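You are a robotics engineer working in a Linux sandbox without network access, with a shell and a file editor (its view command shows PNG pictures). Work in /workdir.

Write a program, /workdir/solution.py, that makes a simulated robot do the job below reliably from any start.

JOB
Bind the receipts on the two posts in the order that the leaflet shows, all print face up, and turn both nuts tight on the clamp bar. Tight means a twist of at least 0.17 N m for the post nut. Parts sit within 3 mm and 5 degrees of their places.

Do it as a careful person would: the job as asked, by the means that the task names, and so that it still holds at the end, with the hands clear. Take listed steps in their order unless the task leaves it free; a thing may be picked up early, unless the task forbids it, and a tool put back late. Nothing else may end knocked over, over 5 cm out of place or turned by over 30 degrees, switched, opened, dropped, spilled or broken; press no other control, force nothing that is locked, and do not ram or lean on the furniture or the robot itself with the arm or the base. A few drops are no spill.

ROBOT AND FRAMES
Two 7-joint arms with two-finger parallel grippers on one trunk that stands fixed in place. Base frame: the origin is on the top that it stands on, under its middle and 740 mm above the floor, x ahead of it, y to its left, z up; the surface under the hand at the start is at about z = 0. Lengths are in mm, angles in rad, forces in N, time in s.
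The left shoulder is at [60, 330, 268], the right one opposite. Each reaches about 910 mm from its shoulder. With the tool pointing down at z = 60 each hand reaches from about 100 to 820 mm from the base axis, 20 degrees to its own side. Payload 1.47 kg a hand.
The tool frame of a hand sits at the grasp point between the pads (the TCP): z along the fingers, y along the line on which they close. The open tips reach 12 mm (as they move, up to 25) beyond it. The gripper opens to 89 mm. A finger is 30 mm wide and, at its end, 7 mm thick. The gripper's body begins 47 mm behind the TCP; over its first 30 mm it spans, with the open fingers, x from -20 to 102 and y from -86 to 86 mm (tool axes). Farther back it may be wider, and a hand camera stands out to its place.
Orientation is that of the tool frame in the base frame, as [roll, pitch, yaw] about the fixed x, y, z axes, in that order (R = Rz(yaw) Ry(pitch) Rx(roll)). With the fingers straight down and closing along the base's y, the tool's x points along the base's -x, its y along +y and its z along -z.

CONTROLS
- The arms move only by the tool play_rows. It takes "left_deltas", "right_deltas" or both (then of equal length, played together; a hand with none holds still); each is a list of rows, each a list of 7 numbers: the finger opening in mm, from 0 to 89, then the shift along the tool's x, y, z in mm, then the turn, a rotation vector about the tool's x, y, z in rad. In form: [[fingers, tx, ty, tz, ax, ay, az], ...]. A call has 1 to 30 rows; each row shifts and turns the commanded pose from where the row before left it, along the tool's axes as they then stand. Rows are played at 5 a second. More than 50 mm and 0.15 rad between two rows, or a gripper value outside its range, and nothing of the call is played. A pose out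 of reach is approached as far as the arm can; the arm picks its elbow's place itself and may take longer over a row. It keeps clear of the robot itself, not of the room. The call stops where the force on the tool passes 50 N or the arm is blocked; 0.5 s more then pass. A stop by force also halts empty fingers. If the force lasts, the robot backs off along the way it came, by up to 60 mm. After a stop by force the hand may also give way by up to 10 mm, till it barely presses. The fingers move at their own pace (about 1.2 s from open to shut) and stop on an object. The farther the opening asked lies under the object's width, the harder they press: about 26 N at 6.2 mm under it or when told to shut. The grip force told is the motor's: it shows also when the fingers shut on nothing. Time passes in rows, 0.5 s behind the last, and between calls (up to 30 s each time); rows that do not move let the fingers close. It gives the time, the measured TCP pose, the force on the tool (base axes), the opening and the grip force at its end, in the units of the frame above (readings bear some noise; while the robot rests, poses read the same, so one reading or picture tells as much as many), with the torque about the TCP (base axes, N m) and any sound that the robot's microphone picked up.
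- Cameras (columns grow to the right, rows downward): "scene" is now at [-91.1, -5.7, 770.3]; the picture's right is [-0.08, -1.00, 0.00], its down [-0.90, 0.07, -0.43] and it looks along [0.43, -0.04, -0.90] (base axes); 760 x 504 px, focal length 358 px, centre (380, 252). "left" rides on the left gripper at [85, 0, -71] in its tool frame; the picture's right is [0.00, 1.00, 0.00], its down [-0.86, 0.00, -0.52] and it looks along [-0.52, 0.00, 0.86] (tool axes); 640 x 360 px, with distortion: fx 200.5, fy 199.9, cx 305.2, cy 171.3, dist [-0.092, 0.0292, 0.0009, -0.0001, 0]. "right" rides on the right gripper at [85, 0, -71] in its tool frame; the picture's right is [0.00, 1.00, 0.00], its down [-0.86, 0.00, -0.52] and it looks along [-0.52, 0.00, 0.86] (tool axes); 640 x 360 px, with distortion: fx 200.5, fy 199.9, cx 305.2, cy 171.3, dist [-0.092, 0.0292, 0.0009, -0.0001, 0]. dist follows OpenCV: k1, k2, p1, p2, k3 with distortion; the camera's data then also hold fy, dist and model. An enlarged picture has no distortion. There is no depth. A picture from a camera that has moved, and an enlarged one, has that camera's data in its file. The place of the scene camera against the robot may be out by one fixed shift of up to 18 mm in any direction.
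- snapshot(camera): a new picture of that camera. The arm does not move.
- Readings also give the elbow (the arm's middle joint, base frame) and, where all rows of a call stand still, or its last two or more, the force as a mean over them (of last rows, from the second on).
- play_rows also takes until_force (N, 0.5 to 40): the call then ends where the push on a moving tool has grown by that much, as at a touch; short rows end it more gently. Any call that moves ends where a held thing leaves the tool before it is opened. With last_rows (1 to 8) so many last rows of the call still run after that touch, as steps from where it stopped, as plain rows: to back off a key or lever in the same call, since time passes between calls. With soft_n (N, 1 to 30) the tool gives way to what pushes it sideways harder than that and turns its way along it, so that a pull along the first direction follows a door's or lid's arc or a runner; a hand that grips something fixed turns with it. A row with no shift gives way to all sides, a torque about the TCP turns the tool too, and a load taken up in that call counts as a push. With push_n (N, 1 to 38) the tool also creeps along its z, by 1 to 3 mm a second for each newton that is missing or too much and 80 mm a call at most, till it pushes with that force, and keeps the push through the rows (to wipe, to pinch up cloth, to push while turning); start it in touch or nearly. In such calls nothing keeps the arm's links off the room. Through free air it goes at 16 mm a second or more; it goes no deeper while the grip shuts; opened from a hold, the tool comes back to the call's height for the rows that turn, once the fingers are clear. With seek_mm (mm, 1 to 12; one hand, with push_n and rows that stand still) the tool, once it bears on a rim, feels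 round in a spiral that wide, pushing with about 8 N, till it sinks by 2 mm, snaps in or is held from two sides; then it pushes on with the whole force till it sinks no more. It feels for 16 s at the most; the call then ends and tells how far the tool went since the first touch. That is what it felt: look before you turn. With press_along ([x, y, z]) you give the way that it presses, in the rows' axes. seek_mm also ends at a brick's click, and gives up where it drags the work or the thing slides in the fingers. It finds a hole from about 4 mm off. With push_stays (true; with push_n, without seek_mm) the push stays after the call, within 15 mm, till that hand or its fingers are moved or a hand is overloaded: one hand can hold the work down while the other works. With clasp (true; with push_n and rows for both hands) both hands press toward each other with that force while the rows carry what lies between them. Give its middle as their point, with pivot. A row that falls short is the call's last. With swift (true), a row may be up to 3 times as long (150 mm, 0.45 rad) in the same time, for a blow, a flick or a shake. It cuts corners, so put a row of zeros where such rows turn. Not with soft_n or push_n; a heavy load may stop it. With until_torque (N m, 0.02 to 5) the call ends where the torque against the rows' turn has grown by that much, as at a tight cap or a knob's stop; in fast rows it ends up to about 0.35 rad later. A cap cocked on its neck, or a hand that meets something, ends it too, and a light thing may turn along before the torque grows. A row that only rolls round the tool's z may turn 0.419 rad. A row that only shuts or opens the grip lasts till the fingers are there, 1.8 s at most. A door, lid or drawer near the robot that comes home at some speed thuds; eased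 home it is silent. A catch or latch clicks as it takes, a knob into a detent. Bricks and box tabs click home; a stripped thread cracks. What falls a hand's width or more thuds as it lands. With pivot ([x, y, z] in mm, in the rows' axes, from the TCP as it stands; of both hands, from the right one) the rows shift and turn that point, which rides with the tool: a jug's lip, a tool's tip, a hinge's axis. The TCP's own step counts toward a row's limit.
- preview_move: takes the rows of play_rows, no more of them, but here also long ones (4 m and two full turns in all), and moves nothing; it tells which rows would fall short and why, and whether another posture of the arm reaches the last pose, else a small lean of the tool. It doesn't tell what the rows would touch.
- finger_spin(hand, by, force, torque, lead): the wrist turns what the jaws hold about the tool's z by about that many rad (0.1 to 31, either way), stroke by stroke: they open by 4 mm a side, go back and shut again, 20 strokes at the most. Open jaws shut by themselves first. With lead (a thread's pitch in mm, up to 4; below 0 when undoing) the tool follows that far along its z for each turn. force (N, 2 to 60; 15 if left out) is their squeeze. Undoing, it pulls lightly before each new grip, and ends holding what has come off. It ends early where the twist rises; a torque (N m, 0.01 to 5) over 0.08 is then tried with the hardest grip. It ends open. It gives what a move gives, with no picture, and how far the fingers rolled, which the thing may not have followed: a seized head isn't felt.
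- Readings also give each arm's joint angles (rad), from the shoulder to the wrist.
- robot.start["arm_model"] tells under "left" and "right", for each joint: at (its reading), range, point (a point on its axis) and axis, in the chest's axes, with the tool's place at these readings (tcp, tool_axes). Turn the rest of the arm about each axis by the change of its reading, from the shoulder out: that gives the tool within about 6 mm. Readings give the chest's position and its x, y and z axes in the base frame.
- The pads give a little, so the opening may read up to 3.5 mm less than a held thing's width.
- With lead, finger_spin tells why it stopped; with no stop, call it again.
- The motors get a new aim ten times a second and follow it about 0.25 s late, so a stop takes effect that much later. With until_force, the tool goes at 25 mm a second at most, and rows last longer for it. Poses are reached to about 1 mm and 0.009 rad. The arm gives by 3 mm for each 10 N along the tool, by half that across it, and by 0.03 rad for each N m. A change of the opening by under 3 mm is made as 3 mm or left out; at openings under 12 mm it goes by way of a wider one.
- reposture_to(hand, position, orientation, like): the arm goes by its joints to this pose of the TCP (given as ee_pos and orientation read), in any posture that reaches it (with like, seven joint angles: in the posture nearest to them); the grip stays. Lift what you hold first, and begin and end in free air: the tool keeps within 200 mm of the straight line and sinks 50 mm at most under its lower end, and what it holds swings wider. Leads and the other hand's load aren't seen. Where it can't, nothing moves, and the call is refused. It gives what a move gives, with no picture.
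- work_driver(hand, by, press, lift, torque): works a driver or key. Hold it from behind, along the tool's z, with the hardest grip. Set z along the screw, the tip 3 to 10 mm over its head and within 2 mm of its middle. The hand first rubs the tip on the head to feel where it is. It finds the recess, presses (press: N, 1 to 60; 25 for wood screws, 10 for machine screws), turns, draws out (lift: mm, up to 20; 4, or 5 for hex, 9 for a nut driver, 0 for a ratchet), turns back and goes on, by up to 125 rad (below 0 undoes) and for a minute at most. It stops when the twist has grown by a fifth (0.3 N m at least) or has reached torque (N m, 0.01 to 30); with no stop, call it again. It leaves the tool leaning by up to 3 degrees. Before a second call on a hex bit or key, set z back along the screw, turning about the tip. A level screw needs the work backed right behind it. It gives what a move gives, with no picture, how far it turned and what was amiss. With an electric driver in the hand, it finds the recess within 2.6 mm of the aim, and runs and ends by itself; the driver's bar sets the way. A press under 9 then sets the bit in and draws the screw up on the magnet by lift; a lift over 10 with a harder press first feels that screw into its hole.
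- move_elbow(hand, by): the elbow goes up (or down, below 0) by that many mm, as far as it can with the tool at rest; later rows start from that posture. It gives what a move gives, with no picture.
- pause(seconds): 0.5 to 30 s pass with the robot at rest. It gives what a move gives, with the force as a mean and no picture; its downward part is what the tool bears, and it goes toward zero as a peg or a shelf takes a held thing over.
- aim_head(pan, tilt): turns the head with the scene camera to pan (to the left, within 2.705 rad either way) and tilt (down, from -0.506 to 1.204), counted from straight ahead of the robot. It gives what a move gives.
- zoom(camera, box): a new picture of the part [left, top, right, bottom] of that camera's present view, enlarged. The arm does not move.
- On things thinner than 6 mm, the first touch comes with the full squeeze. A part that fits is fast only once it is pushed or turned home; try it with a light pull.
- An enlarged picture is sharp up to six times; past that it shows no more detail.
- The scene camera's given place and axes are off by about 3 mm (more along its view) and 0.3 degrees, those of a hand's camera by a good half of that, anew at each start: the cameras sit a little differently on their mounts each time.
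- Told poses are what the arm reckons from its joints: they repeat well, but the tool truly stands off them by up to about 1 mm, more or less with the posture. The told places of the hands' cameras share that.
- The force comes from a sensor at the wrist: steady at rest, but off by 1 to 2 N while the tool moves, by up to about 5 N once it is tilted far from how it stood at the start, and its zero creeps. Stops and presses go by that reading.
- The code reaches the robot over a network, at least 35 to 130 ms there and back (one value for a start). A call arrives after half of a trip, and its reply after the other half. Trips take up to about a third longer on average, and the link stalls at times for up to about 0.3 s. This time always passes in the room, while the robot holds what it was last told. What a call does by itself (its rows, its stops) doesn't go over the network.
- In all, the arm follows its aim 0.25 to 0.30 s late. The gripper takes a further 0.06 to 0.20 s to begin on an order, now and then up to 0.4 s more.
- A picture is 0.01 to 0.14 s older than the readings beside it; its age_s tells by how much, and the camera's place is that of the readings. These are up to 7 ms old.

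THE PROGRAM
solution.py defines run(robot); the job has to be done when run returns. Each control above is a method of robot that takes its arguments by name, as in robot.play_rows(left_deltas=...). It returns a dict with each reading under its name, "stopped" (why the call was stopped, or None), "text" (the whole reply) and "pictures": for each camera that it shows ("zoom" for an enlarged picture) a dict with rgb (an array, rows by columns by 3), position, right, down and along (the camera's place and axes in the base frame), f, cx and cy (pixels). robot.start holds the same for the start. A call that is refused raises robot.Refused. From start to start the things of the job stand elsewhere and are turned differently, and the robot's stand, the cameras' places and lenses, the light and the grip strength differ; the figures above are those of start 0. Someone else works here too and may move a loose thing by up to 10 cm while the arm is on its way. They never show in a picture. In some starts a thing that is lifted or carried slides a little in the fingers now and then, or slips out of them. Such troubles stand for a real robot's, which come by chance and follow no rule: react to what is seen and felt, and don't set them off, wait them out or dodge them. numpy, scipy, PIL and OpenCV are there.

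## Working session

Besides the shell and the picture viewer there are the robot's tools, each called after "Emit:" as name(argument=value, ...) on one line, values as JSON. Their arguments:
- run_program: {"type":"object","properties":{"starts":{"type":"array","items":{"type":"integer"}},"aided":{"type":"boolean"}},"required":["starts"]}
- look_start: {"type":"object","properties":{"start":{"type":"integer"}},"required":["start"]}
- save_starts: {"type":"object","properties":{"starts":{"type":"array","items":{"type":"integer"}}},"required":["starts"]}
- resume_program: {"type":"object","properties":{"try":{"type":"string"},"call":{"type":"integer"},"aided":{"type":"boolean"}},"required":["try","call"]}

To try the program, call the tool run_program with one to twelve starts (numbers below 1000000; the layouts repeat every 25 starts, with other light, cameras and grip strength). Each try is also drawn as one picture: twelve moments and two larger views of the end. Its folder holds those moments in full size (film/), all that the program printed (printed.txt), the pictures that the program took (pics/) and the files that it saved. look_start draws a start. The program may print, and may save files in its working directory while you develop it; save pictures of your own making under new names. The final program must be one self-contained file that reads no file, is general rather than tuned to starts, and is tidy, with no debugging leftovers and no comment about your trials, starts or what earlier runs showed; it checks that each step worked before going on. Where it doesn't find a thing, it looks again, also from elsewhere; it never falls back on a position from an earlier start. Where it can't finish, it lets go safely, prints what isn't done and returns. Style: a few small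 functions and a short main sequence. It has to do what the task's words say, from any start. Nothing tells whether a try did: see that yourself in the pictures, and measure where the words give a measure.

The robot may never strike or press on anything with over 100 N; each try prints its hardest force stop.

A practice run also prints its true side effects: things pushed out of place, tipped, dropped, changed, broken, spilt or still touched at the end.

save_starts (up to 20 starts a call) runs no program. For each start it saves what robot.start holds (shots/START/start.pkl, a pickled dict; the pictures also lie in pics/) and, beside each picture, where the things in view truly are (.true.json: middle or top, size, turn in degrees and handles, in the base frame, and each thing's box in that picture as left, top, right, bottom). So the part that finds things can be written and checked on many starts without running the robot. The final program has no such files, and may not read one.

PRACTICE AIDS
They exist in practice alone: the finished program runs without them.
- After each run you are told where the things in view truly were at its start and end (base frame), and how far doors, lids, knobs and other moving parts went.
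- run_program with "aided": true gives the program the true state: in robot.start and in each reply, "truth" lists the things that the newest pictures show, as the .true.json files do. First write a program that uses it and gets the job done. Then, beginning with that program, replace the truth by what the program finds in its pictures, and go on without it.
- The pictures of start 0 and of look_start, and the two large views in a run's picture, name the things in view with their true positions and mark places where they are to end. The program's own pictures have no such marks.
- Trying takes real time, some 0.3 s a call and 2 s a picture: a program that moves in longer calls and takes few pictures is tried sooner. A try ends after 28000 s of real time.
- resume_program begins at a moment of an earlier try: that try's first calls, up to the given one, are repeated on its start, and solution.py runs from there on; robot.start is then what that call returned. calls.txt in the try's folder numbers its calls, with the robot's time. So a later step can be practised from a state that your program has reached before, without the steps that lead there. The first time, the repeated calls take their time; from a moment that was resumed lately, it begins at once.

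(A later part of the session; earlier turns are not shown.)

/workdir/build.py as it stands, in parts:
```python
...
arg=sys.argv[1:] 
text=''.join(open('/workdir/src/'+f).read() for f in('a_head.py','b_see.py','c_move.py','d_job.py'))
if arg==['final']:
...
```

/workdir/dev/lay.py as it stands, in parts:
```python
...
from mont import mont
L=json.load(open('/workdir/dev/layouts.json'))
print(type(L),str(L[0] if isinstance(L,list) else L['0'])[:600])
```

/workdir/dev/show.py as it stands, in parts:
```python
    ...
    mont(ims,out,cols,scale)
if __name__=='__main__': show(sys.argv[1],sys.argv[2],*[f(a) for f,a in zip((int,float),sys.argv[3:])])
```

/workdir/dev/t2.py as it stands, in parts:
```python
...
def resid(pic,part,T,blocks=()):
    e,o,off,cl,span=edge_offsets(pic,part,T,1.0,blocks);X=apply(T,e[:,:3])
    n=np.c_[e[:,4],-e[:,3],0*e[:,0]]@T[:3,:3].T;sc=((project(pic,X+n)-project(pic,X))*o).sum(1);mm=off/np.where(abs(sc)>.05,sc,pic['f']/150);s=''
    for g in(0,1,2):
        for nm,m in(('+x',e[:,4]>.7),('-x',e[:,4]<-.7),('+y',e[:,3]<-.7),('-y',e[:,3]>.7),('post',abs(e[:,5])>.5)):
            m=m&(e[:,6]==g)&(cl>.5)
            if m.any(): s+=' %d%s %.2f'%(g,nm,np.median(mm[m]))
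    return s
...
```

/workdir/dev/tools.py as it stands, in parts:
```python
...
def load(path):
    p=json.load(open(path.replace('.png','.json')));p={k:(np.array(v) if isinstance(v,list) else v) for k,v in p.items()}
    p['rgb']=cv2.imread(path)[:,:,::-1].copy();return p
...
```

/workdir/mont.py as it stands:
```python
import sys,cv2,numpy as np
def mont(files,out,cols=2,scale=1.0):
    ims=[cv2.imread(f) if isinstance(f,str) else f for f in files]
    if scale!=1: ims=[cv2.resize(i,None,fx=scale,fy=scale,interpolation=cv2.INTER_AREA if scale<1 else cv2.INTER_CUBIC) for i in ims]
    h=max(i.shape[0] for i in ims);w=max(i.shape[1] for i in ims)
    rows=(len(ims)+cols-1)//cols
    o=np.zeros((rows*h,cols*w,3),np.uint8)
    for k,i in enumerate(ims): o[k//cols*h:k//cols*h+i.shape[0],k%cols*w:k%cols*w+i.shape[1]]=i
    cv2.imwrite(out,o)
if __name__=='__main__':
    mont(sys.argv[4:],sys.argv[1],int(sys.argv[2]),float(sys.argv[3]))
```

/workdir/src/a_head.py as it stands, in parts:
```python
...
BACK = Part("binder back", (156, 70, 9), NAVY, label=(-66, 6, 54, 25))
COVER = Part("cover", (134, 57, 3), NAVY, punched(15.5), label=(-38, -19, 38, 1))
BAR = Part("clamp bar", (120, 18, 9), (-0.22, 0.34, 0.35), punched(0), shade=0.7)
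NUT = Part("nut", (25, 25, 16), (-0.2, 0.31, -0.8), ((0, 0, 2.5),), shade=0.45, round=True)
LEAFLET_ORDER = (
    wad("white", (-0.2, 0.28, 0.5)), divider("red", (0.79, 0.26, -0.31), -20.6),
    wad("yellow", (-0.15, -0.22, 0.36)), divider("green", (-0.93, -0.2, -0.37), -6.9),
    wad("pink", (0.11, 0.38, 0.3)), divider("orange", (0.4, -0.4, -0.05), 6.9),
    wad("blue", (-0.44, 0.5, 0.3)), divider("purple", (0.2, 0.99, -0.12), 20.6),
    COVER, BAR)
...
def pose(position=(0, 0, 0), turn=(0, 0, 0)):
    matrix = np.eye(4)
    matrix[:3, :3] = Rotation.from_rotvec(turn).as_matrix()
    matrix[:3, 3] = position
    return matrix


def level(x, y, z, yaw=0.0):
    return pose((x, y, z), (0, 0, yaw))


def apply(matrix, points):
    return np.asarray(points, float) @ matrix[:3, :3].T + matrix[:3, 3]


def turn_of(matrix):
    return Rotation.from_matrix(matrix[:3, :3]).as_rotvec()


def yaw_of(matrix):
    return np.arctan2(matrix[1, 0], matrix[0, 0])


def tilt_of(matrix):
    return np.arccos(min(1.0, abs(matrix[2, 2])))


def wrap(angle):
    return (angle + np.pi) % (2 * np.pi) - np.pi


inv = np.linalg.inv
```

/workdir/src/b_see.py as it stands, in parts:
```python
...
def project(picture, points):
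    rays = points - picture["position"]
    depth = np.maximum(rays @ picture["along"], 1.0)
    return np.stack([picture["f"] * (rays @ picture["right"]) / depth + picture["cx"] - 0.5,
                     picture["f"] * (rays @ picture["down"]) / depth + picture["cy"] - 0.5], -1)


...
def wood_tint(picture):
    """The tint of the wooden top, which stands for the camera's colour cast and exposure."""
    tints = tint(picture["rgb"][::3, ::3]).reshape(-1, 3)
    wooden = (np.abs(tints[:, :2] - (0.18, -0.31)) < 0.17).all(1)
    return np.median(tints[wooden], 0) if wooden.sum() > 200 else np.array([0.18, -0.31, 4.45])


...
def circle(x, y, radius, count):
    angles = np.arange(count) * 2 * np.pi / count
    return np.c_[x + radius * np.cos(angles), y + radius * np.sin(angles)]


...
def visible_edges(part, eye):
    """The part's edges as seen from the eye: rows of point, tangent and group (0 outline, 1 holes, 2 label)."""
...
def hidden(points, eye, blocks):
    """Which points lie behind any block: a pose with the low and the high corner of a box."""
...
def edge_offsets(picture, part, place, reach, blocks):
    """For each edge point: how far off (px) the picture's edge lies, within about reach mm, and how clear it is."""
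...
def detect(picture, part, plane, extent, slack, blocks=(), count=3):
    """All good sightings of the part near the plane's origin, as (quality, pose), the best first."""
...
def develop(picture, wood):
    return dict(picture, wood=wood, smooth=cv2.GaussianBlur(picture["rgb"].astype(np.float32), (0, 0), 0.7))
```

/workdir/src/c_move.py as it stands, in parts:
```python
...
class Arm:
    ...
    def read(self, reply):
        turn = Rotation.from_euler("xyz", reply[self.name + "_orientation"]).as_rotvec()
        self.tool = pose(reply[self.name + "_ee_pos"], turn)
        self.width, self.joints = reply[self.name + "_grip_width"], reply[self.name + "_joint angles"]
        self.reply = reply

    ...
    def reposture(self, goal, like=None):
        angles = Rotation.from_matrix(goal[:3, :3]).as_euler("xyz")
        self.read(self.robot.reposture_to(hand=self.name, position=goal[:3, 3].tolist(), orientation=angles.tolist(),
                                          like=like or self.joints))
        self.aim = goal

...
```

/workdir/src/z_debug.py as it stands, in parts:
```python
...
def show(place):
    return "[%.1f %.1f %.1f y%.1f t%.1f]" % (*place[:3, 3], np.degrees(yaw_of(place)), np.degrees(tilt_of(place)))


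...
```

Emit:
run_program(starts=[1,3,5,12], aided=true)

```text
start 1: the program ran to its end; ended at 73 s after 65 calls; force stops 0; side effects: none; picture: runs/011_start1/film.png
truly, at the start (base frame, mm): binder back middle [351.0, -122.0, 44.0], turned -85.0 degrees; receipt wad middle [388.0, 88.0, 6.0], turned -100.0 degrees; tab divider middle [279.0, -296.0, 13.0], turned -94.0 degrees; receipt wad middle [159.0, 152.0, 6.0], turned -178.0 degrees; tab divider middle [449.0, -306.0, 13.0], turned -94.0 degrees; receipt wad middle [484.0, 111.0, 6.0], turned -87.0 degrees; tab divider middle [194.0, -290.0, 13.0], turned -94.0 degrees; receipt wad middle [295.0, 155.0, 6.0], turned -100.0 degrees; tab divider middle [364.0, -301.0, 13.0], turned -94.0 degrees; binder cover middle [370.0, 40.0, 14.0], turned -19.0 degrees; clamp bar middle [221.0, -28.0, 5.0], turned -37.0 degrees; post nut middle [198.0, 71.0, 8.0], turned 76.0 degrees; post nut middle [258.0, -115.0, 8.0], turned -63.0 degrees; cover rest middle [475.0, -90.0, 6.0], turned -90.0 degrees; leaflet middle [627.0, -107.0, 133.0], turned -90.0 degrees; divider rest middle [322.0, -291.0, 6.0], turned -94.0 degrees
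truly, at the end (base frame, mm): binder back middle [351.0, -122.0, 44.0], turned -85.0 degrees; receipt wad middle [388.0, 88.0, 6.0], turned -100.0 degrees; tab divider middle [279.0, -296.0, 13.0], turned -94.0 degrees; receipt wad middle [159.0, 152.0, 6.0], turned -178.0 degrees; tab divider middle [449.0, -306.0, 13.0], turned -94.0 degrees; receipt wad middle [484.0, 111.0, 6.0], turned -87.0 degrees; tab divider middle [194.0, -290.0, 13.0], turned -94.0 degrees; receipt wad middle [295.0, 155.0, 6.0], turned -100.0 degrees; tab divider middle [364.0, -301.0, 13.0], turned -94.0 degrees; binder cover middle [370.0, 40.0, 14.0], turned -19.0 degrees; clamp bar middle [221.0, -28.0, 5.0], turned -37.0 degrees; post nut middle [198.0, 71.0, 8.0], turned 76.0 degrees; post nut middle [258.0, -115.0, 8.0], turned -63.0 degrees; ribbon cassette middle [230.0, 430.0, 16.0], turned -90.0 degrees; printer body middle [330.0, 570.0, 34.0], turned -90.0 degrees; print head middle [305.0, 405.0, 6.0], turned -90.0 degrees
   51 right [-0.3, -0.962, -0.394, 2.503, -0.321, 1.562, -0.536]
   73 left [-0.3, -0.962, -0.396, 2.503, -0.321, 1.562, -0.532]
end: robot time 73, calls 65, cpu 0

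start 3: the program ran to its end; ended at 61 s after 61 calls; force stops 0; side effects: none; picture: runs/011_start3/film.png
truly, at the start (base frame, mm): binder back middle [69.0, -188.0, 44.0], turned 94.0 degrees; receipt wad middle [373.0, 245.0, 6.0], turned -61.0 degrees; tab divider middle [279.0, -286.0, 13.0], turned -77.0 degrees; receipt wad middle [78.0, 177.0, 6.0], turned -106.0 degrees; tab divider middle [444.0, -247.0, 13.0], turned -77.0 degrees; receipt wad middle [477.0, 160.0, 6.0], turned -89.0 degrees; tab divider middle [196.0, -305.0, 13.0], turned -77.0 degrees; receipt wad middle [272.0, 105.0, 6.0], turned -158.0 degrees; tab divider middle [362.0, -266.0, 13.0], turned -77.0 degrees; binder cover middle [275.0, -328.0, 15.0], turned 165.0 degrees; clamp bar middle [350.0, 2.0, 5.0], turned 4.0 degrees; post nut middle [262.0, -45.0, 8.0], turned 35.0 degrees; post nut middle [224.0, -127.0, 8.0], turned -94.0 degrees; leaflet middle [631.0, -23.0, 133.0], turned -89.0 degrees; cover rest middle [475.0, -40.0, 6.0], turned -90.0 degrees; divider rest middle [319.0, -269.0, 6.0], turned -77.0 degrees
truly, at the end (base frame, mm): binder back middle [69.0, -188.0, 44.0], turned 94.0 degrees; receipt wad middle [373.0, 245.0, 6.0], turned -61.0 degrees; tab divider middle [279.0, -286.0, 13.0], turned -77.0 degrees; receipt wad middle [78.0, 177.0, 6.0], turned -106.0 degrees; tab divider middle [444.0, -247.0, 13.0], turned -77.0 degrees; receipt wad middle [477.0, 160.0, 6.0], turned -89.0 degrees; tab divider middle [196.0, -305.0, 13.0], turned -77.0 degrees; receipt wad middle [272.0, 105.0, 6.0], turned -158.0 degrees; tab divider middle [362.0, -266.0, 13.0], turned -77.0 degrees; binder cover middle [275.0, -328.0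, 15.0], turned 165.0 degrees; clamp bar middle [350.0, 2.0, 5.0], turned 4.0 degrees; post nut middle [262.0, -45.0, 8.0], turned 35.0 degrees; post nut middle [224.0, -127.0, 8.0], turned -94.0 degrees; ribbon cassette middle [230.0, 480.0, 16.0], turned -90.0 degrees; print head middle [305.0, 455.0, 6.0], turned -90.0 degrees; printer body middle [330.0, 620.0, 34.0], turned -90.0 degrees
   42 right [-0.304, -0.963, -0.394, 2.503, -0.319, 1.562, -0.536]
   60 left [-0.302, -0.956, -0.393, 2.501, -0.319, 1.562, -0.529]
end: robot time 60, calls 61, cpu 0

start 5: the program ran to its end; ended at 87 s after 67 calls; force stops 0; side effects: none; picture: runs/011_start5/film.png
truly, at the start (base frame, mm): binder back middle [304.0, -145.0, 44.0], turned -90.0 degrees; receipt wad middle [389.0, 108.0, 6.0], turned -98.0 degrees; tab divider middle [295.0, -347.0, 13.0], turned -95.0 degrees; receipt wad middle [187.0, 27.0, 6.0], turned 91.0 degrees; tab divider middle [465.0, -361.0, 13.0], turned -95.0 degrees; receipt wad middle [475.0, 55.0, 6.0], turned -96.0 degrees; tab divider middle [211.0, -341.0, 13.0], turned -95.0 degrees; receipt wad middle [270.0, 89.0, 6.0], turned -98.0 degrees; tab divider middle [380.0, -354.0, 13.0], turned -95.0 degrees; binder cover middle [464.0, -278.0, 13.0], turned 89.0 degrees; clamp bar middle [377.0, -44.0, 5.0], turned 97.0 degrees; post nut middle [220.0, -164.0, 8.0], turned -135.0 degrees; post nut middle [254.0, -26.0, 8.0], turned -102.0 degrees; leaflet middle [623.0, -155.0, 133.0], turned -90.0 degrees; cover rest middle [475.0, -140.0, 6.0], turned -90.0 degrees; divider rest middle [339.0, -344.0, 6.0], turned -95.0 degrees
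truly, at the end (base frame, mm): binder back middle [304.0, -145.0, 44.0], turned -90.0 degrees; receipt wad middle [389.0, 108.0, 6.0], turned -98.0 degrees; tab divider middle [295.0, -347.0, 13.0], turned -95.0 degrees; receipt wad middle [187.0, 27.0, 6.0], turned 91.0 degrees; tab divider middle [465.0, -361.0, 13.0], turned -95.0 degrees; receipt wad middle [475.0, 55.0, 6.0], turned -96.0 degrees; tab divider middle [211.0, -341.0, 13.0], turned -95.0 degrees; receipt wad middle [270.0, 89.0, 6.0], turned -98.0 degrees; tab divider middle [380.0, -354.0, 13.0], turned -95.0 degrees; binder cover middle [464.0, -278.0, 13.0], turned 89.0 degrees; clamp bar middle [377.0, -44.0, 5.0], turned 97.0 degrees; post nut middle [220.0, -164.0, 8.0], turned -135.0 degrees; post nut middle [254.0, -26.0, 8.0], turned -102.0 degrees; printer body middle [330.0, 520.0, 34.0], turned -90.0 degrees; ribbon cassette middle [230.0, 380.0, 16.0], turned -90.0 degrees; platen roller middle [239.0, 690.0, 19.0], turned -90.0 degrees
   69 right [-0.302, -0.962, -0.393, 2.501, -0.319, 1.566, -0.534]
   87 left [-0.302, -0.956, -0.393, 2.499, -0.316, 1.566, -0.534]
end: robot time 87, calls 67, cpu 0

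start 12: the program ran to its end; ended at 84 s after 60 calls; force stops 0; side effects: none; picture: runs/011_start12/film.png
truly, at the start (base frame, mm): binder back middle [317.0, -342.0, 44.0], turned -85.0 degrees; receipt wad middle [390.0, -122.0, 6.0], turned -92.0 degrees; tab divider middle [169.0, -552.0, 13.0], turned -111.0 degrees; receipt wad middle [111.0, -149.0, 6.0], turned 86.0 degrees; tab divider middle [328.0, -613.0, 13.0], turned -111.0 degrees; receipt wad middle [473.0, -134.0, 6.0], turned 88.0 degrees; tab divider middle [90.0, -521.0, 13.0], turned -111.0 degrees; receipt wad middle [231.0, -105.0, 6.0], turned -61.0 degrees; tab divider middle [248.0, -582.0, 13.0], turned -111.0 degrees; binder cover middle [161.0, -476.0, 15.0], turned -26.0 degrees; clamp bar middle [401.0, -309.0, 5.0], turned -88.0 degrees; post nut middle [155.0, -330.0, 8.0], turned 178.0 degrees; post nut middle [225.0, -309.0, 8.0], turned 95.0 degrees; divider rest middle [212.0, -561.0, 6.0], turned -111.0 degrees; rubber band carton middle [532.0, -10.0, 13.0], turned -93.0 degrees; thumb nut middle [230.0, 35.0, 8.0], turned -90.0 degrees
truly, at the end (base frame, mm): binder back middle [317.0, -342.0, 44.0], turned -85.0 degrees; receipt wad middle [390.0, -122.0, 6.0], turned -92.0 degrees; tab divider middle [169.0, -552.0, 13.0], turned -111.0 degrees; receipt wad middle [111.0, -149.0, 6.0], turned 86.0 degrees; tab divider middle [328.0, -613.0, 13.0], turned -111.0 degrees; receipt wad middle [473.0, -134.0, 6.0], turned 88.0 degrees; tab divider middle [90.0, -521.0, 13.0], turned -111.0 degrees; receipt wad middle [231.0, -105.0, 6.0], turned -61.0 degrees; tab divider middle [248.0, -582.0, 13.0], turned -111.0 degrees; binder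 cover middle [161.0, -476.0, 15.0], turned -26.0 degrees; clamp bar middle [401.0, -309.0, 5.0], turned -88.0 degrees; post nut middle [155.0, -330.0, 8.0], turned 178.0 degrees; post nut middle [225.0, -309.0, 8.0], turned 95.0 degrees; platen roller middle [239.0, 490.0, 19.0], turned -90.0 degrees; divider rest middle [212.0, -561.0, 6.0], turned -111.0 degrees; roller rest middle [240.0, 490.0, 11.0], turned -90.0 degrees
   84 right [-0.309, -0.96, -0.389, 2.501, -0.314, 1.56, -0.543]
   84 left [-0.304, -0.958, -0.394, 2.501, -0.319, 1.562, -0.538]
end: robot time 84, calls 60, cpu 0
```

```bash
cd /workdir && cat > dev/P.py <<'E'
import sys,pickle,json,time,glob,re
sys.path.insert(0,'/workdir');sys.path.insert(0,'/workdir/dev')
exec(''.join(open('/workdir/src/'+f).read() for f in('a_head.py','b_see.py','c_move.py','d_job.py')))
from mont import mont
np.set_printoptions(precision=2,suppress=True,linewidth=170)
ALL={p.name.split()[0]:p for p in LEAFLET_ORDER};ALL.update(back=BACK,bar=BAR,nut=NUT)
def note(*a): pass
def keep(*a,**k): pass
def show(place): return "[%.1f %.1f %.1f y%.1f t%.1f]" % (*place[:3, 3], np.degrees(yaw_of(place)), np.degrees(tilt_of(place)))
def log(run):
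    L=pickle.load(open(glob.glob('/workdir/runs/%s/log.pkl'%run)[0],'rb'))
    for e in L:
        p=e['picture'];e['picture']=develop(p,p['wood'] if 'wood' in p else wood_tint(p))
    return L
def bgr(pic,s=1,gain=1.3): return cv2.convertScaleAbs(cv2.resize(np.ascontiguousarray(pic['rgb'][:,:,::-1]),None,fx=s,fy=s,interpolation=cv2.INTER_CUBIC),alpha=gain)
def dots(im,px,col,s=1):
    for u in (px+.5)*s-.5:
        if np.all(np.abs(u)<5000): cv2.circle(im,tuple(int(v*16) for v in u),12,col,-1,cv2.LINE_AA,4)
def draw(pic,items,s=1,blocks=(),crop=False,text=''):
    im=bgr(pic,s);Q=[]
    for part,T,q in items:
        e=visible_edges(part,apply(inv(T),pic['position']));X=apply(T,e[:,:3]);X=X[~hidden(X,pic['position'],blocks)]
        px=project(pic,X);Q.append(px*s);dots(im,px,(0,255,0) if q>.5 else (0,0,255),s)
        if len(px): cv2.putText(im,'%s %.2f'%(part.name[:6],q),tuple(int(v) for v in px.mean(0)*s),0,.45,(0,255,255),1)
    if crop and Q and len(np.vstack(Q)):
        Q=np.vstack(Q);a=np.maximum(Q.min(0)-15,0).astype(int);b=(Q.max(0)+15).astype(int);im=np.ascontiguousarray(im[a[1]:b[1],a[0]:b[0]])
    if text: cv2.putText(im,text,(4,16),0,.55,(0,255,255),2)
    return im
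E
cat > /tmp/f.py <<'E'
import sys;sys.path.insert(0,'/workdir/dev')
from P import *
ims=[]
for s in(1,3,5,12):
    ims+=[bgr(e['picture'],.7) for e in log('011_start%d'%s) if e['tag']=='scene']
mont(ims,'view/a.png',3,1)
L=log('011_start1');e=L[0];p=e['picture'];print(p['f'],p['rgb'].shape,e['width'])
ims=[]
for e in L[:4]:
    p=e['picture'];im=bgr(p,1.2,2);h=e['width']/2
    X=np.array([(x,s*y,z) for s in(-1,1) for x in(-15,15) for y in(h,h+7) for z in(12.2,2.2,-7.8)]);dots(im,project(p,apply(e['tool'],X)),(0,255,0),1.2);ims.append(im)
mont(ims,'view/b.png',2,1)
E
python /tmp/f.py
```

```text
436.9 (358, 640, 3) 88.8
```

View /workdir/view/a.png

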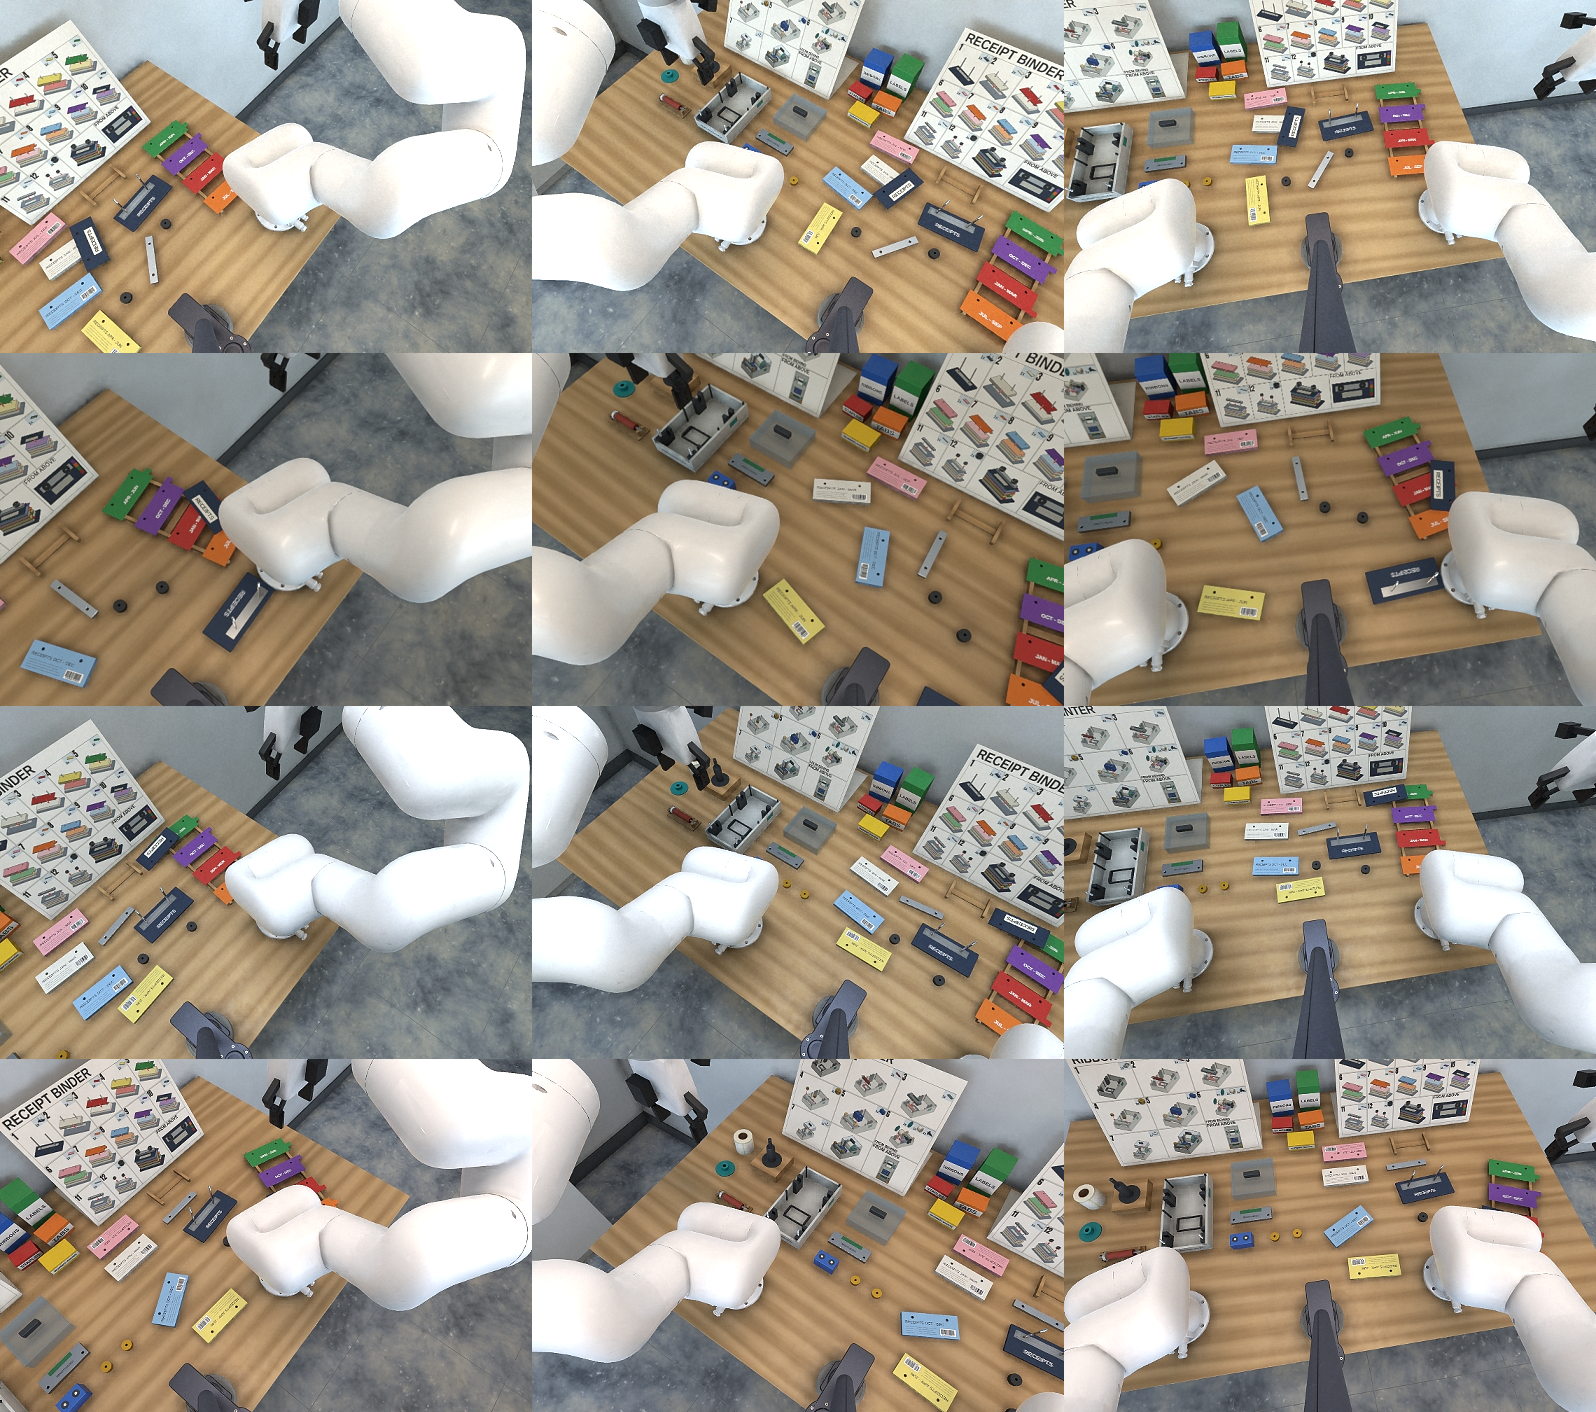

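View /workdir/view/b.png

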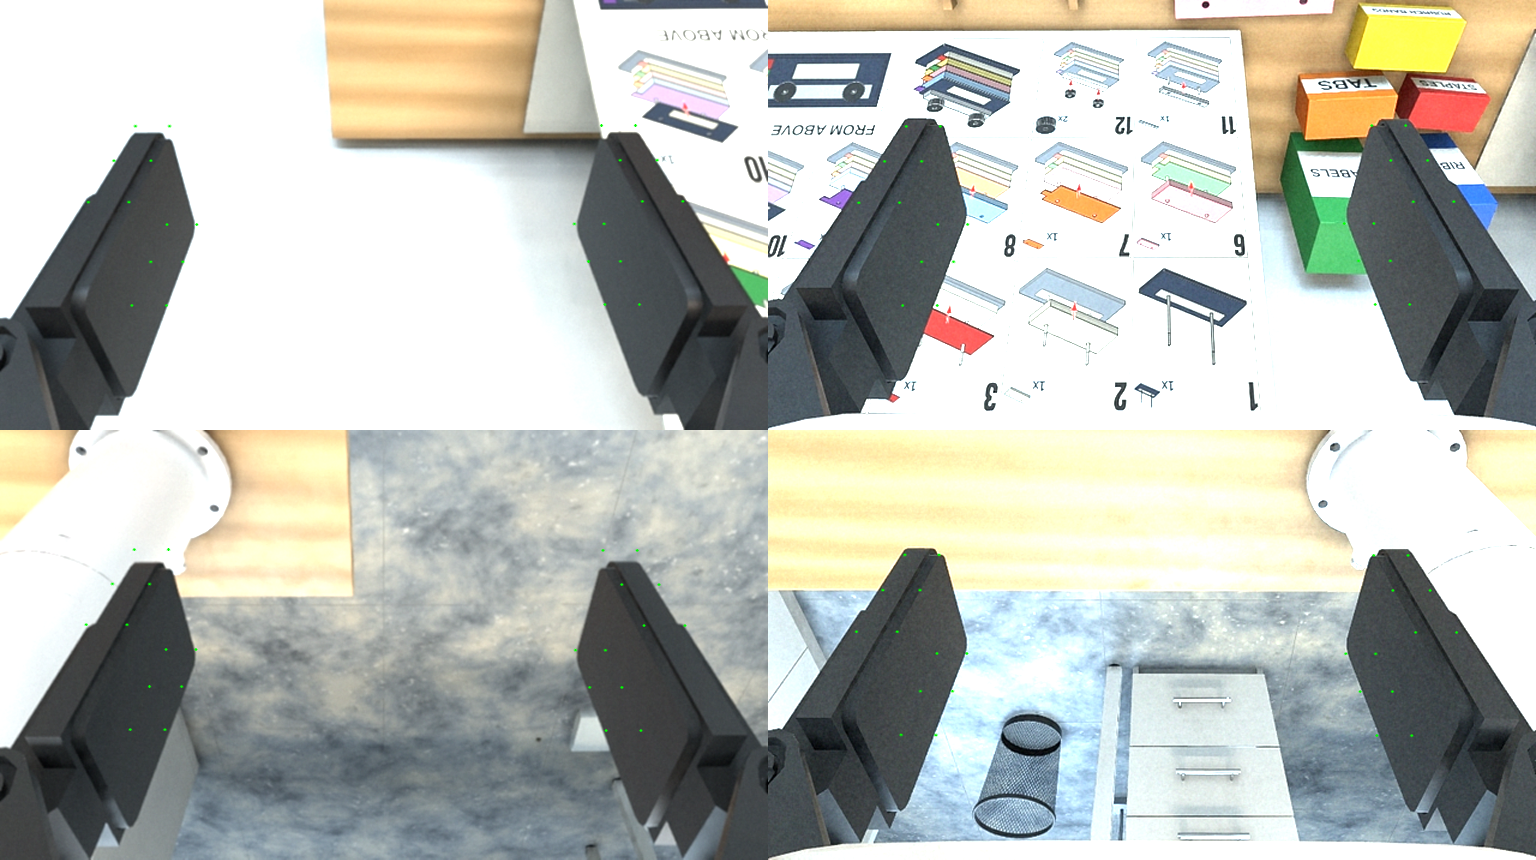

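```bash
cd /workdir && cat > /tmp/f.py <<'E'
import sys;sys.path.insert(0,'/workdir/dev')
from P import *
for s in(1,3):
  for e in log('011_start%d'%s):
    if e['tag']=='scene':continue
    p=e['picture'];C=np.eye(4);C[:3]=np.c_[p['right'],p['down'],p['along'],p['position']]
    M=inv(e['tool'])@C
    print(s,e['hand'],e['tag'][:8],show(e['tool']),M[:3,3],turn_of(M)*1000,'base off',e['tool'][:3,:3]@(M[:3,3]-[85,0,-71]))
E
python /tmp/f.py
```

```text
1 right fingers [496.1 -440.7 294.0 y-179.9 t0.0] [ 85.7   -0.12 -71.  ] [-427.68 -424.72 1528.9 ] base off [-0.7  -0.12  0.  ]
1 left fingers [390.2 30.7 319.7 y180.0 t0.0] [ 85.3   -0.39 -69.9 ] [-427.76 -424.22 1529.12] base off [-0.3  -0.39 -1.1 ]
1 right fingers [199.9 -519.6 299.9 y0.1 t0.1] [ 84.2    0.18 -71.2 ] [-424.17 -426.62 1527.97] base off [-0.8  -0.18  0.2 ]
1 left fingers [199.9 519.5 299.7 y0.1 t0.1] [ 84.76  -0.   -69.27] [-425.61 -428.88 1528.46] base off [-0.24  0.   -1.73]
1 right binder b [350.9 -121.6 149.7 y95.2 t0.2] [ 84.65  -0.25 -71.2 ] [-424.35 -423.14 1530.69] base off [-0.21 -0.37  0.2 ]
1 right binder b [351.1 -122.0 149.9 y4.9 t0.1] [ 84.61   0.32 -71.18] [-424.43 -428.03 1527.69] base off [-0.36 -0.35  0.19]
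1 right receipt  [388.1 88.2 139.7 y79.9 t0.2] [ 84.83  -0.78 -71.2 ] [-423.2  -424.05 1527.7 ] base off [-0.8  -0.03  0.2 ]
1 right tab divi [278.2 -296.2 140.1 y86.1 t0.1] [ 85.    -0.44 -70.73] [-424.83 -425.48 1529.99] base off [-0.44  0.03 -0.27]
1 right tab divi [449.4 -306.6 140.4 y86.0 t0.0] [ 85.17  -0.51 -71.2 ] [-424.68 -423.87 1528.6 ] base off [-0.5  0.2  0.2]
1 right tab divi [364.1 -301.2 140.4 y86.0 t0.1] [ 85.08  -0.22 -71.1 ] [-424.73 -424.33 1528.15] base off [-0.22  0.1   0.1 ]
1 right binder c [369.6 40.0 140.8 y-19.0 t0.1] [ 84.64   0.16 -70.73] [-425.5  -428.26 1527.36] base off [-0.39 -0.04 -0.27]
1 right clamp ba [221.1 -28.6 139.7 y143.0 t0.2] [ 85.51  -0.32 -71.24] [-427.42 -422.74 1530.16] base off [-0.6   0.05  0.25]
1 right post nut [197.7 71.2 140.2 y76.3 t0.3] [ 84.99  -0.31 -71.15] [-424.37 -424.58 1528.82] base off [-0.3   0.07  0.16]
1 right post nut [257.9 -115.1 140.2 y116.9 t0.3] [ 85.15  -0.85 -70.97] [-426.79 -423.94 1529.02] base off [-0.83 -0.25 -0.02]
1 left binder b [351.3 -121.9 149.8 y-85.1 t0.2] [ 85.25   0.46 -70.  ] [-426.97 -426.77 1527.48] base off [-0.43 -0.29 -1.  ]
1 left binder b [350.6 -121.9 149.7 y5.1 t0.2] [ 84.71   0.18 -69.85] [-423.39 -428.63 1527.22] base off [-0.27 -0.2  -1.14]
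1 left receipt  [158.9 151.6 139.8 y2.1 t0.0] [ 84.75   0.11 -70.  ] [-425.16 -424.78 1528.64] base off [-0.24 -0.12 -1.  ]
1 left receipt  [484.4 111.0 139.9 y-86.8 t0.3] [ 84.95   0.77 -69.52] [-427.71 -426.62 1528.05] base off [-0.77  0.01 -1.47]
1 left receipt  [295.2 155.2 139.3 y-99.8 t0.1] [ 85.17   0.49 -70.23] [-428.01 -426.2  1529.16] base off [-0.51 -0.09 -0.77]
3 right fingers [402.5 -503.3 335.5 y-180.0 t0.2] [ 85.26   0.6  -71.07] [-424.16 -425.9  1528.82] base off [-0.26  0.6   0.07]
3 left fingers [461.4 -27.5 312.7 y179.9 t0.1] [ 85.84   0.3  -69.93] [-425.38 -426.92 1528.44] base off [-0.84  0.31 -1.07]
3 right fingers [200.1 -519.8 300.2 y0.2 t0.1] [ 84.74  -0.53 -70.93] [-427.49 -426.52 1530.25] base off [-0.26  0.53 -0.07]
3 left fingers [199.7 520.4 299.7 y-0.1 t0.1] [ 85.04  -0.06 -69.73] [-426.34 -426.69 1529.9 ] base off [ 0.04  0.06 -1.27]
3 right binder b [69.1 -188.6 149.9 y94.1 t0.1] [ 85.8   -0.17 -71.27] [-426.37 -427.58 1529.92] base off [-0.23  0.78  0.27]
3 right tab divi [278.8 -286.3 140.8 y-77.0 t0.2] [ 84.59   0.25 -71.03] [-425.87 -425.23 1529.34] base off [-0.33  0.34  0.03]
3 right tab divi [443.9 -247.0 140.0 y-76.9 t0.1] [ 84.27  -0.01 -71.37] [-423.98 -424.82 1530.01] base off [-0.15  0.71  0.37]
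3 right tab divi [362.4 -265.5 140.7 y-77.0 t0.1] [ 84.78  -0.15 -71.1 ] [-426.39 -424.22 1528.86] base off [0.1  0.25 0.1 ]
3 right binder c [274.8 -328.2 140.2 y-14.8 t0.2] [ 84.62  -0.34 -70.96] [-427.45 -426.87 1530.3 ] base off [-0.28  0.42 -0.04]
3 right clamp ba [349.9 2.4 140.3 y3.8 t0.0] [ 84.72  -0.46 -71.2 ] [-426.63 -426.11 1529.46] base off [-0.31  0.44  0.2 ]
3 right post nut [261.9 -45.0 140.6 y34.8 t0.2] [ 85.24  -0.77 -70.86] [-426.95 -426.91 1528.97] base off [-0.25  0.77 -0.14]
3 right post nut [223.4 -127.2 140.5 y86.1 t0.1] [ 85.5   -0.11 -71.  ] [-425.11 -427.52 1529.71] base off [-0.07  0.5   0.  ]
3 left receipt  [372.9 244.8 140.1 y-60.9 t0.3] [ 84.67   0.11 -69.55] [-425.52 -424.73 1528.99] base off [-0.26  0.24 -1.44]
3 left receipt  [78.3 177.4 139.6 y-106.0 t0.3] [ 84.86   0.74 -70.06] [-425.51 -424.91 1530.05] base off [-0.67  0.34 -0.94]
3 left receipt  [477.6 160.3 139.8 y-89.0 t0.1] [ 84.41   0.19 -70.1 ] [-424.95 -424.56 1530.46] base off [-0.2   0.59 -0.9 ]
3 left receipt  [272.8 104.8 140.1 y22.1 t0.1] [ 84.9   -0.7  -70.17] [-426.48 -427.37 1529.94] base off [-0.36  0.61 -0.83]
```

```bash
cd /workdir && cat > /tmp/f.py <<'E'
import sys;sys.path.insert(0,'/workdir/dev')
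from P import *
for h in('right','left'):
 for s in(1,3,5,12):
  R=[]
  for e in log('011_start%d'%s):
    if 'truth' not in e or e['hand']!=h:continue
    p=e['picture'];C=np.eye(4);C[:3]=np.c_[p['right'],p['down'],p['along'],p['position']]
    M=pose((85,0,-71),np.array([-425.6,-425.6,1529])/1000);T=C@inv(M);aim=np.r_[e['truth']['centre'][:2],150 if 'back' in e['tag'] else 140]
    R.append(np.r_[T[:3,3]-aim,e['tool'][:3,3]-aim,T[:2,2]*1000,e['tool'][:2,2]*1000,wrap(2*(yaw_of(T)-np.radians(e['truth']['yaw'])))*500,wrap(2*(yaw_of(e['tool'])-np.radians(e['truth']['yaw'])))*500])
  R=np.array(R)
  if len(R)>3:
    R=R[np.abs(R[:,-1])<100];print(h,s,len(R),'mean',R.mean(0),'\n            sd',R.std(0))
    if s==1: print(R)
E
python /tmp/f.py
```

```text
right 1 9 mean [-0.55 -0.01  0.1  -0.11 -0.1   0.13 -1.    2.49 -1.29  0.66  1.08  0.78] 
            sd [0.4  0.25 0.34 0.33 0.33 0.36 2.28 1.56 2.59 1.53 2.08 2.46]
[[-0.34  0.2  -0.31 -0.1   0.4  -0.3  -2.72  2.19 -3.58 -0.33  2.91  3.94]
 [-0.61  0.33 -0.31  0.1   0.2  -0.3  -4.    3.15 -3.54  0.63 -0.85 -2.26]
 [-1.32 -0.12 -0.23 -0.8  -0.2   0.1   1.67  2.52  1.72  1.89  1.04  2.02]
 [ 0.   -0.29  0.46  0.4  -0.6   0.4   0.88  1.63  0.41 -0.03  0.8   0.02]
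 [-0.02 -0.01  0.39  0.1  -0.2   0.4   1.61  1.21  1.59 -0.11  1.12  0.02]
 [-0.88  0.07  0.68 -0.4   0.    0.8   1.45  3.36  2.41  0.85  0.45 -0.39]
 [-0.43 -0.36 -0.12  0.1  -0.6  -0.3  -1.52  4.23 -2.75  1.33 -0.11  0.18]
 [-0.57  0.36  0.23 -0.3   0.2   0.2  -4.11 -0.65 -4.2  -2.07  5.88  5.55]
 [-0.78 -0.26  0.14 -0.1  -0.1   0.2  -2.23  4.77 -3.68  3.74 -1.55 -2.04]]
right 3 8 mean [-0.37  0.44  0.53 -0.1  -0.05  0.38  0.42 -0.37  1.26  0.46 -0.23  0.4 ] 
            sd [0.35 0.3  0.2  0.26 0.34 0.31 1.83 1.64 2.04 1.59 2.13 2.49]
right 5 12 mean [-0.01  1.02  0.24 -0.29  0.5   0.1   0.07 -0.27  0.11  0.3   1.52  1.93] 
            sd [0.46 0.44 0.33 0.51 0.49 0.35 2.34 2.65 2.2  2.74 1.61 2.2 ]
right 12 12 mean [ 0.03  1.08  0.46 -0.01  0.34  0.31  0.36 -1.37  0.33 -0.99  0.42  0.43] 
            sd [0.42 0.42 0.25 0.4  0.44 0.22 2.71 2.58 2.83 2.49 2.46 2.44]
left 1 4 mean [-0.34 -0.06 -1.26  0.2  -0.03 -0.3   0.27  2.34  0.44  0.89  2.44  1.85] 
            sd [0.09 0.32 0.13 0.19 0.23 0.23 2.25 2.77 1.97 2.51 1.64 1.99]
[[-0.23 -0.07 -1.05  0.3   0.1  -0.2   3.63  2.05  3.58  0.31 -0.23 -1.47]
 [-0.29 -0.57 -1.26 -0.1  -0.4  -0.2   0.76  0.33 -0.02  0.41  2.63  2.09]
 [-0.48  0.16 -1.4   0.4   0.   -0.1  -2.47  6.94 -1.87  4.9   4.18  3.44]
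 [-0.37  0.26 -1.31  0.2   0.2  -0.7  -0.84  0.03  0.06 -2.04  3.2   3.33]]
left 3 4 mean [-0.    0.49 -1.15  0.4   0.08 -0.1  -0.84 -0.3  -0.09  0.37  0.28  1.02] 
            sd [0.38 0.32 0.33 0.34 0.28 0.21 3.26 1.24 3.34 1.17 1.13 0.84]
```

```bash
cd /workdir && cat > dev/t3.py <<'E'
from P import *
def resid(pic,part,T,blocks=()):
    e,o,off,cl,span=edge_offsets(pic,part,T,1.0,blocks);X=apply(T,e[:,:3])
    n=np.c_[e[:,4],-e[:,3],0*e[:,0]]@T[:3,:3].T;sc=((project(pic,X+n)-project(pic,X))*o).sum(1);mm=off/np.where(abs(sc)>.05,sc,pic['f']/150);s=''
    for g in(0,1,2):
        for nm,m in(('+x',e[:,4]>.7),('-x',e[:,4]<-.7),('+y',e[:,3]<-.7),('-y',e[:,3]>.7),('post',abs(e[:,5])>.5)):
            m=m&(e[:,6]==g)&(cl>.5)
            if m.any(): s+=' %d%s %.2f'%(g,nm,np.median(mm[m]))
    return s
if __name__=='__main__':
  ims=[]
  for s in(1,3,5,12):
    for e in log('011_start%d'%s):
        if 'truth' not in e: continue
        t=e['truth'];pic=e['picture']
        if not re.search(sys.argv[1],t['name']): continue
        parts=[p for p in ALL.values() if p.name.split()[-1]==t['name'].split()[-1]]
        z=9 if parts[0] is BACK else t['centre'][2]+parts[0].size[2]/2
        S=[(q,T,p) for p in parts for q,T in detect(pic,p,level(*t['centre'][:2],z),(15,15),(5,.15 if p is COVER else .005),e['blocks'],count=1)]
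        if not S: print(s,t['name'],'none');continue
        q,T,p=max(S,key=lambda a:a[0]);c=apply(T,(7*(p.tab is not None),0,0))
        print(s,e['hand'],p.name,'q%.2f'%q,show(T),'err(tool)',e['tool'][:3,:3].T@(c-[*t['centre'][:2],z]),'%.1f'%np.degrees(wrap(yaw_of(T)-np.radians(t['yaw']))),resid(pic,p,T,e['blocks']))
        ims.append(draw(pic,[(p,T,q)],2,e['blocks'],crop=True))
  mont(ims[:int(sys.argv[3])],'view/a.png',int(sys.argv[2]))
E
python dev/t3.py 'back|cover|bar|nut' 7 30
```

```text
1 right binder back q0.79 [350.9 -123.4 5.3 y-84.5 t0.1] err(tool) [-1.39 -0.24  3.7 ] 0.5  0+x 0.09 0-x 0.01 0+y -0.04 0-y -0.06 1post -0.12 2+x 1.50 2-x 0.32 2+y 0.58 2-y 0.36
1 right binder back q0.44 [348.6 -121.0 6.2 y-84.4 t0.1] err(tool) [-2.28 -1.16  2.79] 0.6  0+x -0.04 0-x 0.01 0+y 0.73 0-y -0.08 1post -0.06 2+x 0.84 2-x 1.07 2+y -0.29 2-y 1.19
1 right cover q0.31 [366.8 41.7 13.0 y161.2 t1.4] err(tool) [-3.58 -0.51  2.46] -179.8  0+x 0.04 0-x 0.09 0+y 0.01 0-y -0.10 1+x 1.20 1-x 0.11 1+y 0.27 1-y -0.11 2+x 0.14 2-x 0.01 2+y -0.15
1 right clamp bar q0.81 [221.5 -28.9 9.3 y143.6 t0.0] err(tool) [-0.92 -0.38  0.19] -179.4  0-x -0.51 0+y 0.09 0-y 0.08 1+x 0.10 1-x 0.16 1+y 0.16 1-y 0.15
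1 right nut q0.62 [196.9 70.0 13.7 y0.0 t0.0] err(tool) [-1.26 -0.81  2.28] -76.0  0+x -0.09 0-x -0.02 0+y 0.81 0-y -0.02 1+x 0.26 1-x 0.30 1+y -0.01 1-y 0.44
1 right nut q0.65 [258.1 -116.8 13.1 y0.0 t0.0] err(tool) [-1.69 -0.7   2.92] 63.0  0+x -0.02 0-x -0.21 0+y -0.83 0-y -0.03 1+x 0.19 1-x 0.11 1+y 0.06 1-y 0.22
1 left binder back q0.90 [350.2 -122.0 4.7 y-84.7 t0.1] err(tool) [-0.05  0.83  4.31] 0.3  0+x 0.00 0-x 0.03 0+y -0.01 0-y -0.07 1post -0.15 2+x 0.03 2-x 1.46 2+y 0.34 2-y 0.26
1 left binder back q0.70 [351.2 -121.9 4.9 y-84.7 t0.1] err(tool) [ 0.25 -0.06  4.1 ] 0.3  0+x -0.01 0-x 0.02 0+y -0.82 0-y -0.38 1post -0.09 2+x 0.56 2-x 0.83 2+y -0.16 2-y 0.69
3 right binder back q0.78 [69.5 -189.0 3.2 y94.0 t0.5] err(tool) [-1.03  0.42  5.8 ] -0.0  0+x -0.03 0-x -0.06 0+y -0.06 0-y 0.02 1post -0.05 2+x 0.19 2-x 1.13 2+y 0.49 2-y 0.15
3 right cover q0.25 [273.6 -327.1 12.0 y-15.0 t0.6] err(tool) [-1.64 -0.46  4.51] -180.0  0+x -0.02 0-x -0.04 0+y 0.03 0-y -0.04 1+x -0.02 1-x 0.85 1+y 0.24 1-y -0.16 2+x -0.43 2-x -0.07 2+y -0.15
3 right clamp bar q0.94 [348.6 3.8 3.7 y3.7 t0.0] err(tool) [-1.28 -1.86  5.78] -0.3  0+x 0.62 0-x -0.08 0+y -0.02 0-y -0.01 1+x 0.11 1-x 0.13 1+y 0.06 1-y 0.08
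3 right nut q0.65 [261.6 -44.7 12.6 y-0.0 t0.0] err(tool) [-0.16 -0.46  3.42] -35.0  0+x 0.41 0-x -0.07 0+y -0.25 0-y -0.02 1+x -0.07 1-x 0.10 1+y -0.03 1-y 0.11
3 right nut q0.62 [223.7 -127.1 12.7 y-0.0 t0.0] err(tool) [-0.11 -0.29  3.28] 94.0  0+x -0.14 0-x -0.09 0+y 0.84 0-y -0.07 1+x -0.09 1-x -0.09 1+y -0.22 1-y 0.04
5 right binder back q0.76 [303.8 -143.7 7.1 y-90.1 t0.1] err(tool) [ 1.25 -0.22  1.89] -0.1  0+x 0.02 0-x -0.02 0+y 0.01 0-y -0.02 1post -0.13 2+x 1.43 2-x 0.29 2+y 0.69 2-y 0.25
5 right binder back q0.45 [305.6 -143.9 7.5 y-90.1 t0.1] err(tool) [ 1.64 -1.11  1.53] -0.1  0+x -0.01 0-x 0.00 0+y -0.95 0-y -0.03 1post -0.23 2+x 0.77 2-x 1.12 2+y -0.14 2-y 1.04
5 right cover q0.19 [464.2 -276.0 15.0 y88.8 t9.5] err(tool) [ 1.98  0.14 -0.52] -0.2  0+x 0.05 0-x -0.02 0+y -0.05 0-y -0.05 1+x -0.71 1-x 0.20 1+y 0.08 1-y -0.58 2+x -0.36 2-x 0.09
5 right clamp bar q1.00 [377.4 -42.9 9.8 y96.4 t0.1] err(tool) [ 1.05  0.49 -0.26] -0.6  0+x 0.05 0-x -0.15 0+y 0.02 0-y 0.05 1+x 0.19 1-x 0.23 1+y 0.19 1-y 0.24
5 right nut q0.65 [220.5 -162.8 14.8 y0.0 t0.0] err(tool) [ 1.22 -0.51  1.16] 135.0  0+x -0.55 0-x -0.00 0+y -0.64 0-y -0.01 1+x -0.01 1-x 0.04 1+y 0.02 1-y 0.01
5 right nut q0.68 [254.5 -25.6 14.3 y-0.0 t0.0] err(tool) [0.48 0.38 1.69] 102.0  0+x -0.02 0-x -0.02 0+y -0.92 0-y -0.04 1+x 0.01 1-x 0.03 1+y -0.04 1-y 0.04
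5 left binder back q0.84 [305.4 -143.9 4.9 y-89.9 t0.1] err(tool) [-1.08 -1.36  4.06] 0.1  0+x -0.05 0-x 0.08 0+y -0.01 0-y -0.05 1post -0.12 2+x 0.11 2-x 1.53 2+y 0.65 2-y 0.29
5 left binder back q0.50 [304.6 -143.3 4.9 y-90.0 t0.2] err(tool) [ 0.6  -1.67  4.05] 0.0  0+x -0.00 0-x 0.05 0+y -0.88 0-y -0.09 1post -0.05 2+x 0.84 2-x 1.06 2+y -0.04 2-y 0.89
12 right binder back q0.90 [314.4 -338.9 8.4 y-84.7 t0.2] err(tool) [-3.28  2.36  0.61] 0.3  0+x -0.02 0-x 0.00 0+y -0.02 0-y -0.01 1post -0.14 2+x 0.16 2-x 1.37 2+y 0.44 2-y 0.28
12 right binder back q0.62 [313.8 -342.8 8.9 y-84.7 t0.2] err(tool) [-3.26  0.53  0.1 ] 0.3  0+x 0.04 0-x -0.02 0+y -0.93 0-y -0.14 1post -0.13 2+x 0.73 2-x 0.92 2+y -0.10 2-y 0.78
12 right cover q0.25 [157.2 -475.4 17.1 y154.2 t0.7] err(tool) [-3.66  1.17 -0.61] -179.8  0+x -0.01 0-x 0.01 0+y 0.05 0-y -0.01 1+x 1.03 1-x 0.18 1+y -0.08 1-y -0.48 2+x -0.55 2-x -0.02 2+y -0.23
12 right clamp bar q1.00 [401.9 -310.3 10.4 y91.9 t0.0] err(tool) [-1.38  0.87 -0.94] 179.9  0+x -0.06 0-x -0.05 0+y 0.06 0-y 0.07 1+x 0.07 1-x 0.08 1+y 0.10 1-y 0.05
12 right nut q0.73 [226.5 -312.3 15.1 y-0.0 t0.0] err(tool) [-3.39  1.2   0.95] -95.0  0+x 0.02 0-x -0.05 0+y -0.98 0-y -0.03 1+x -0.17 1-x -0.13 1+y -0.05 1-y -0.15
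```

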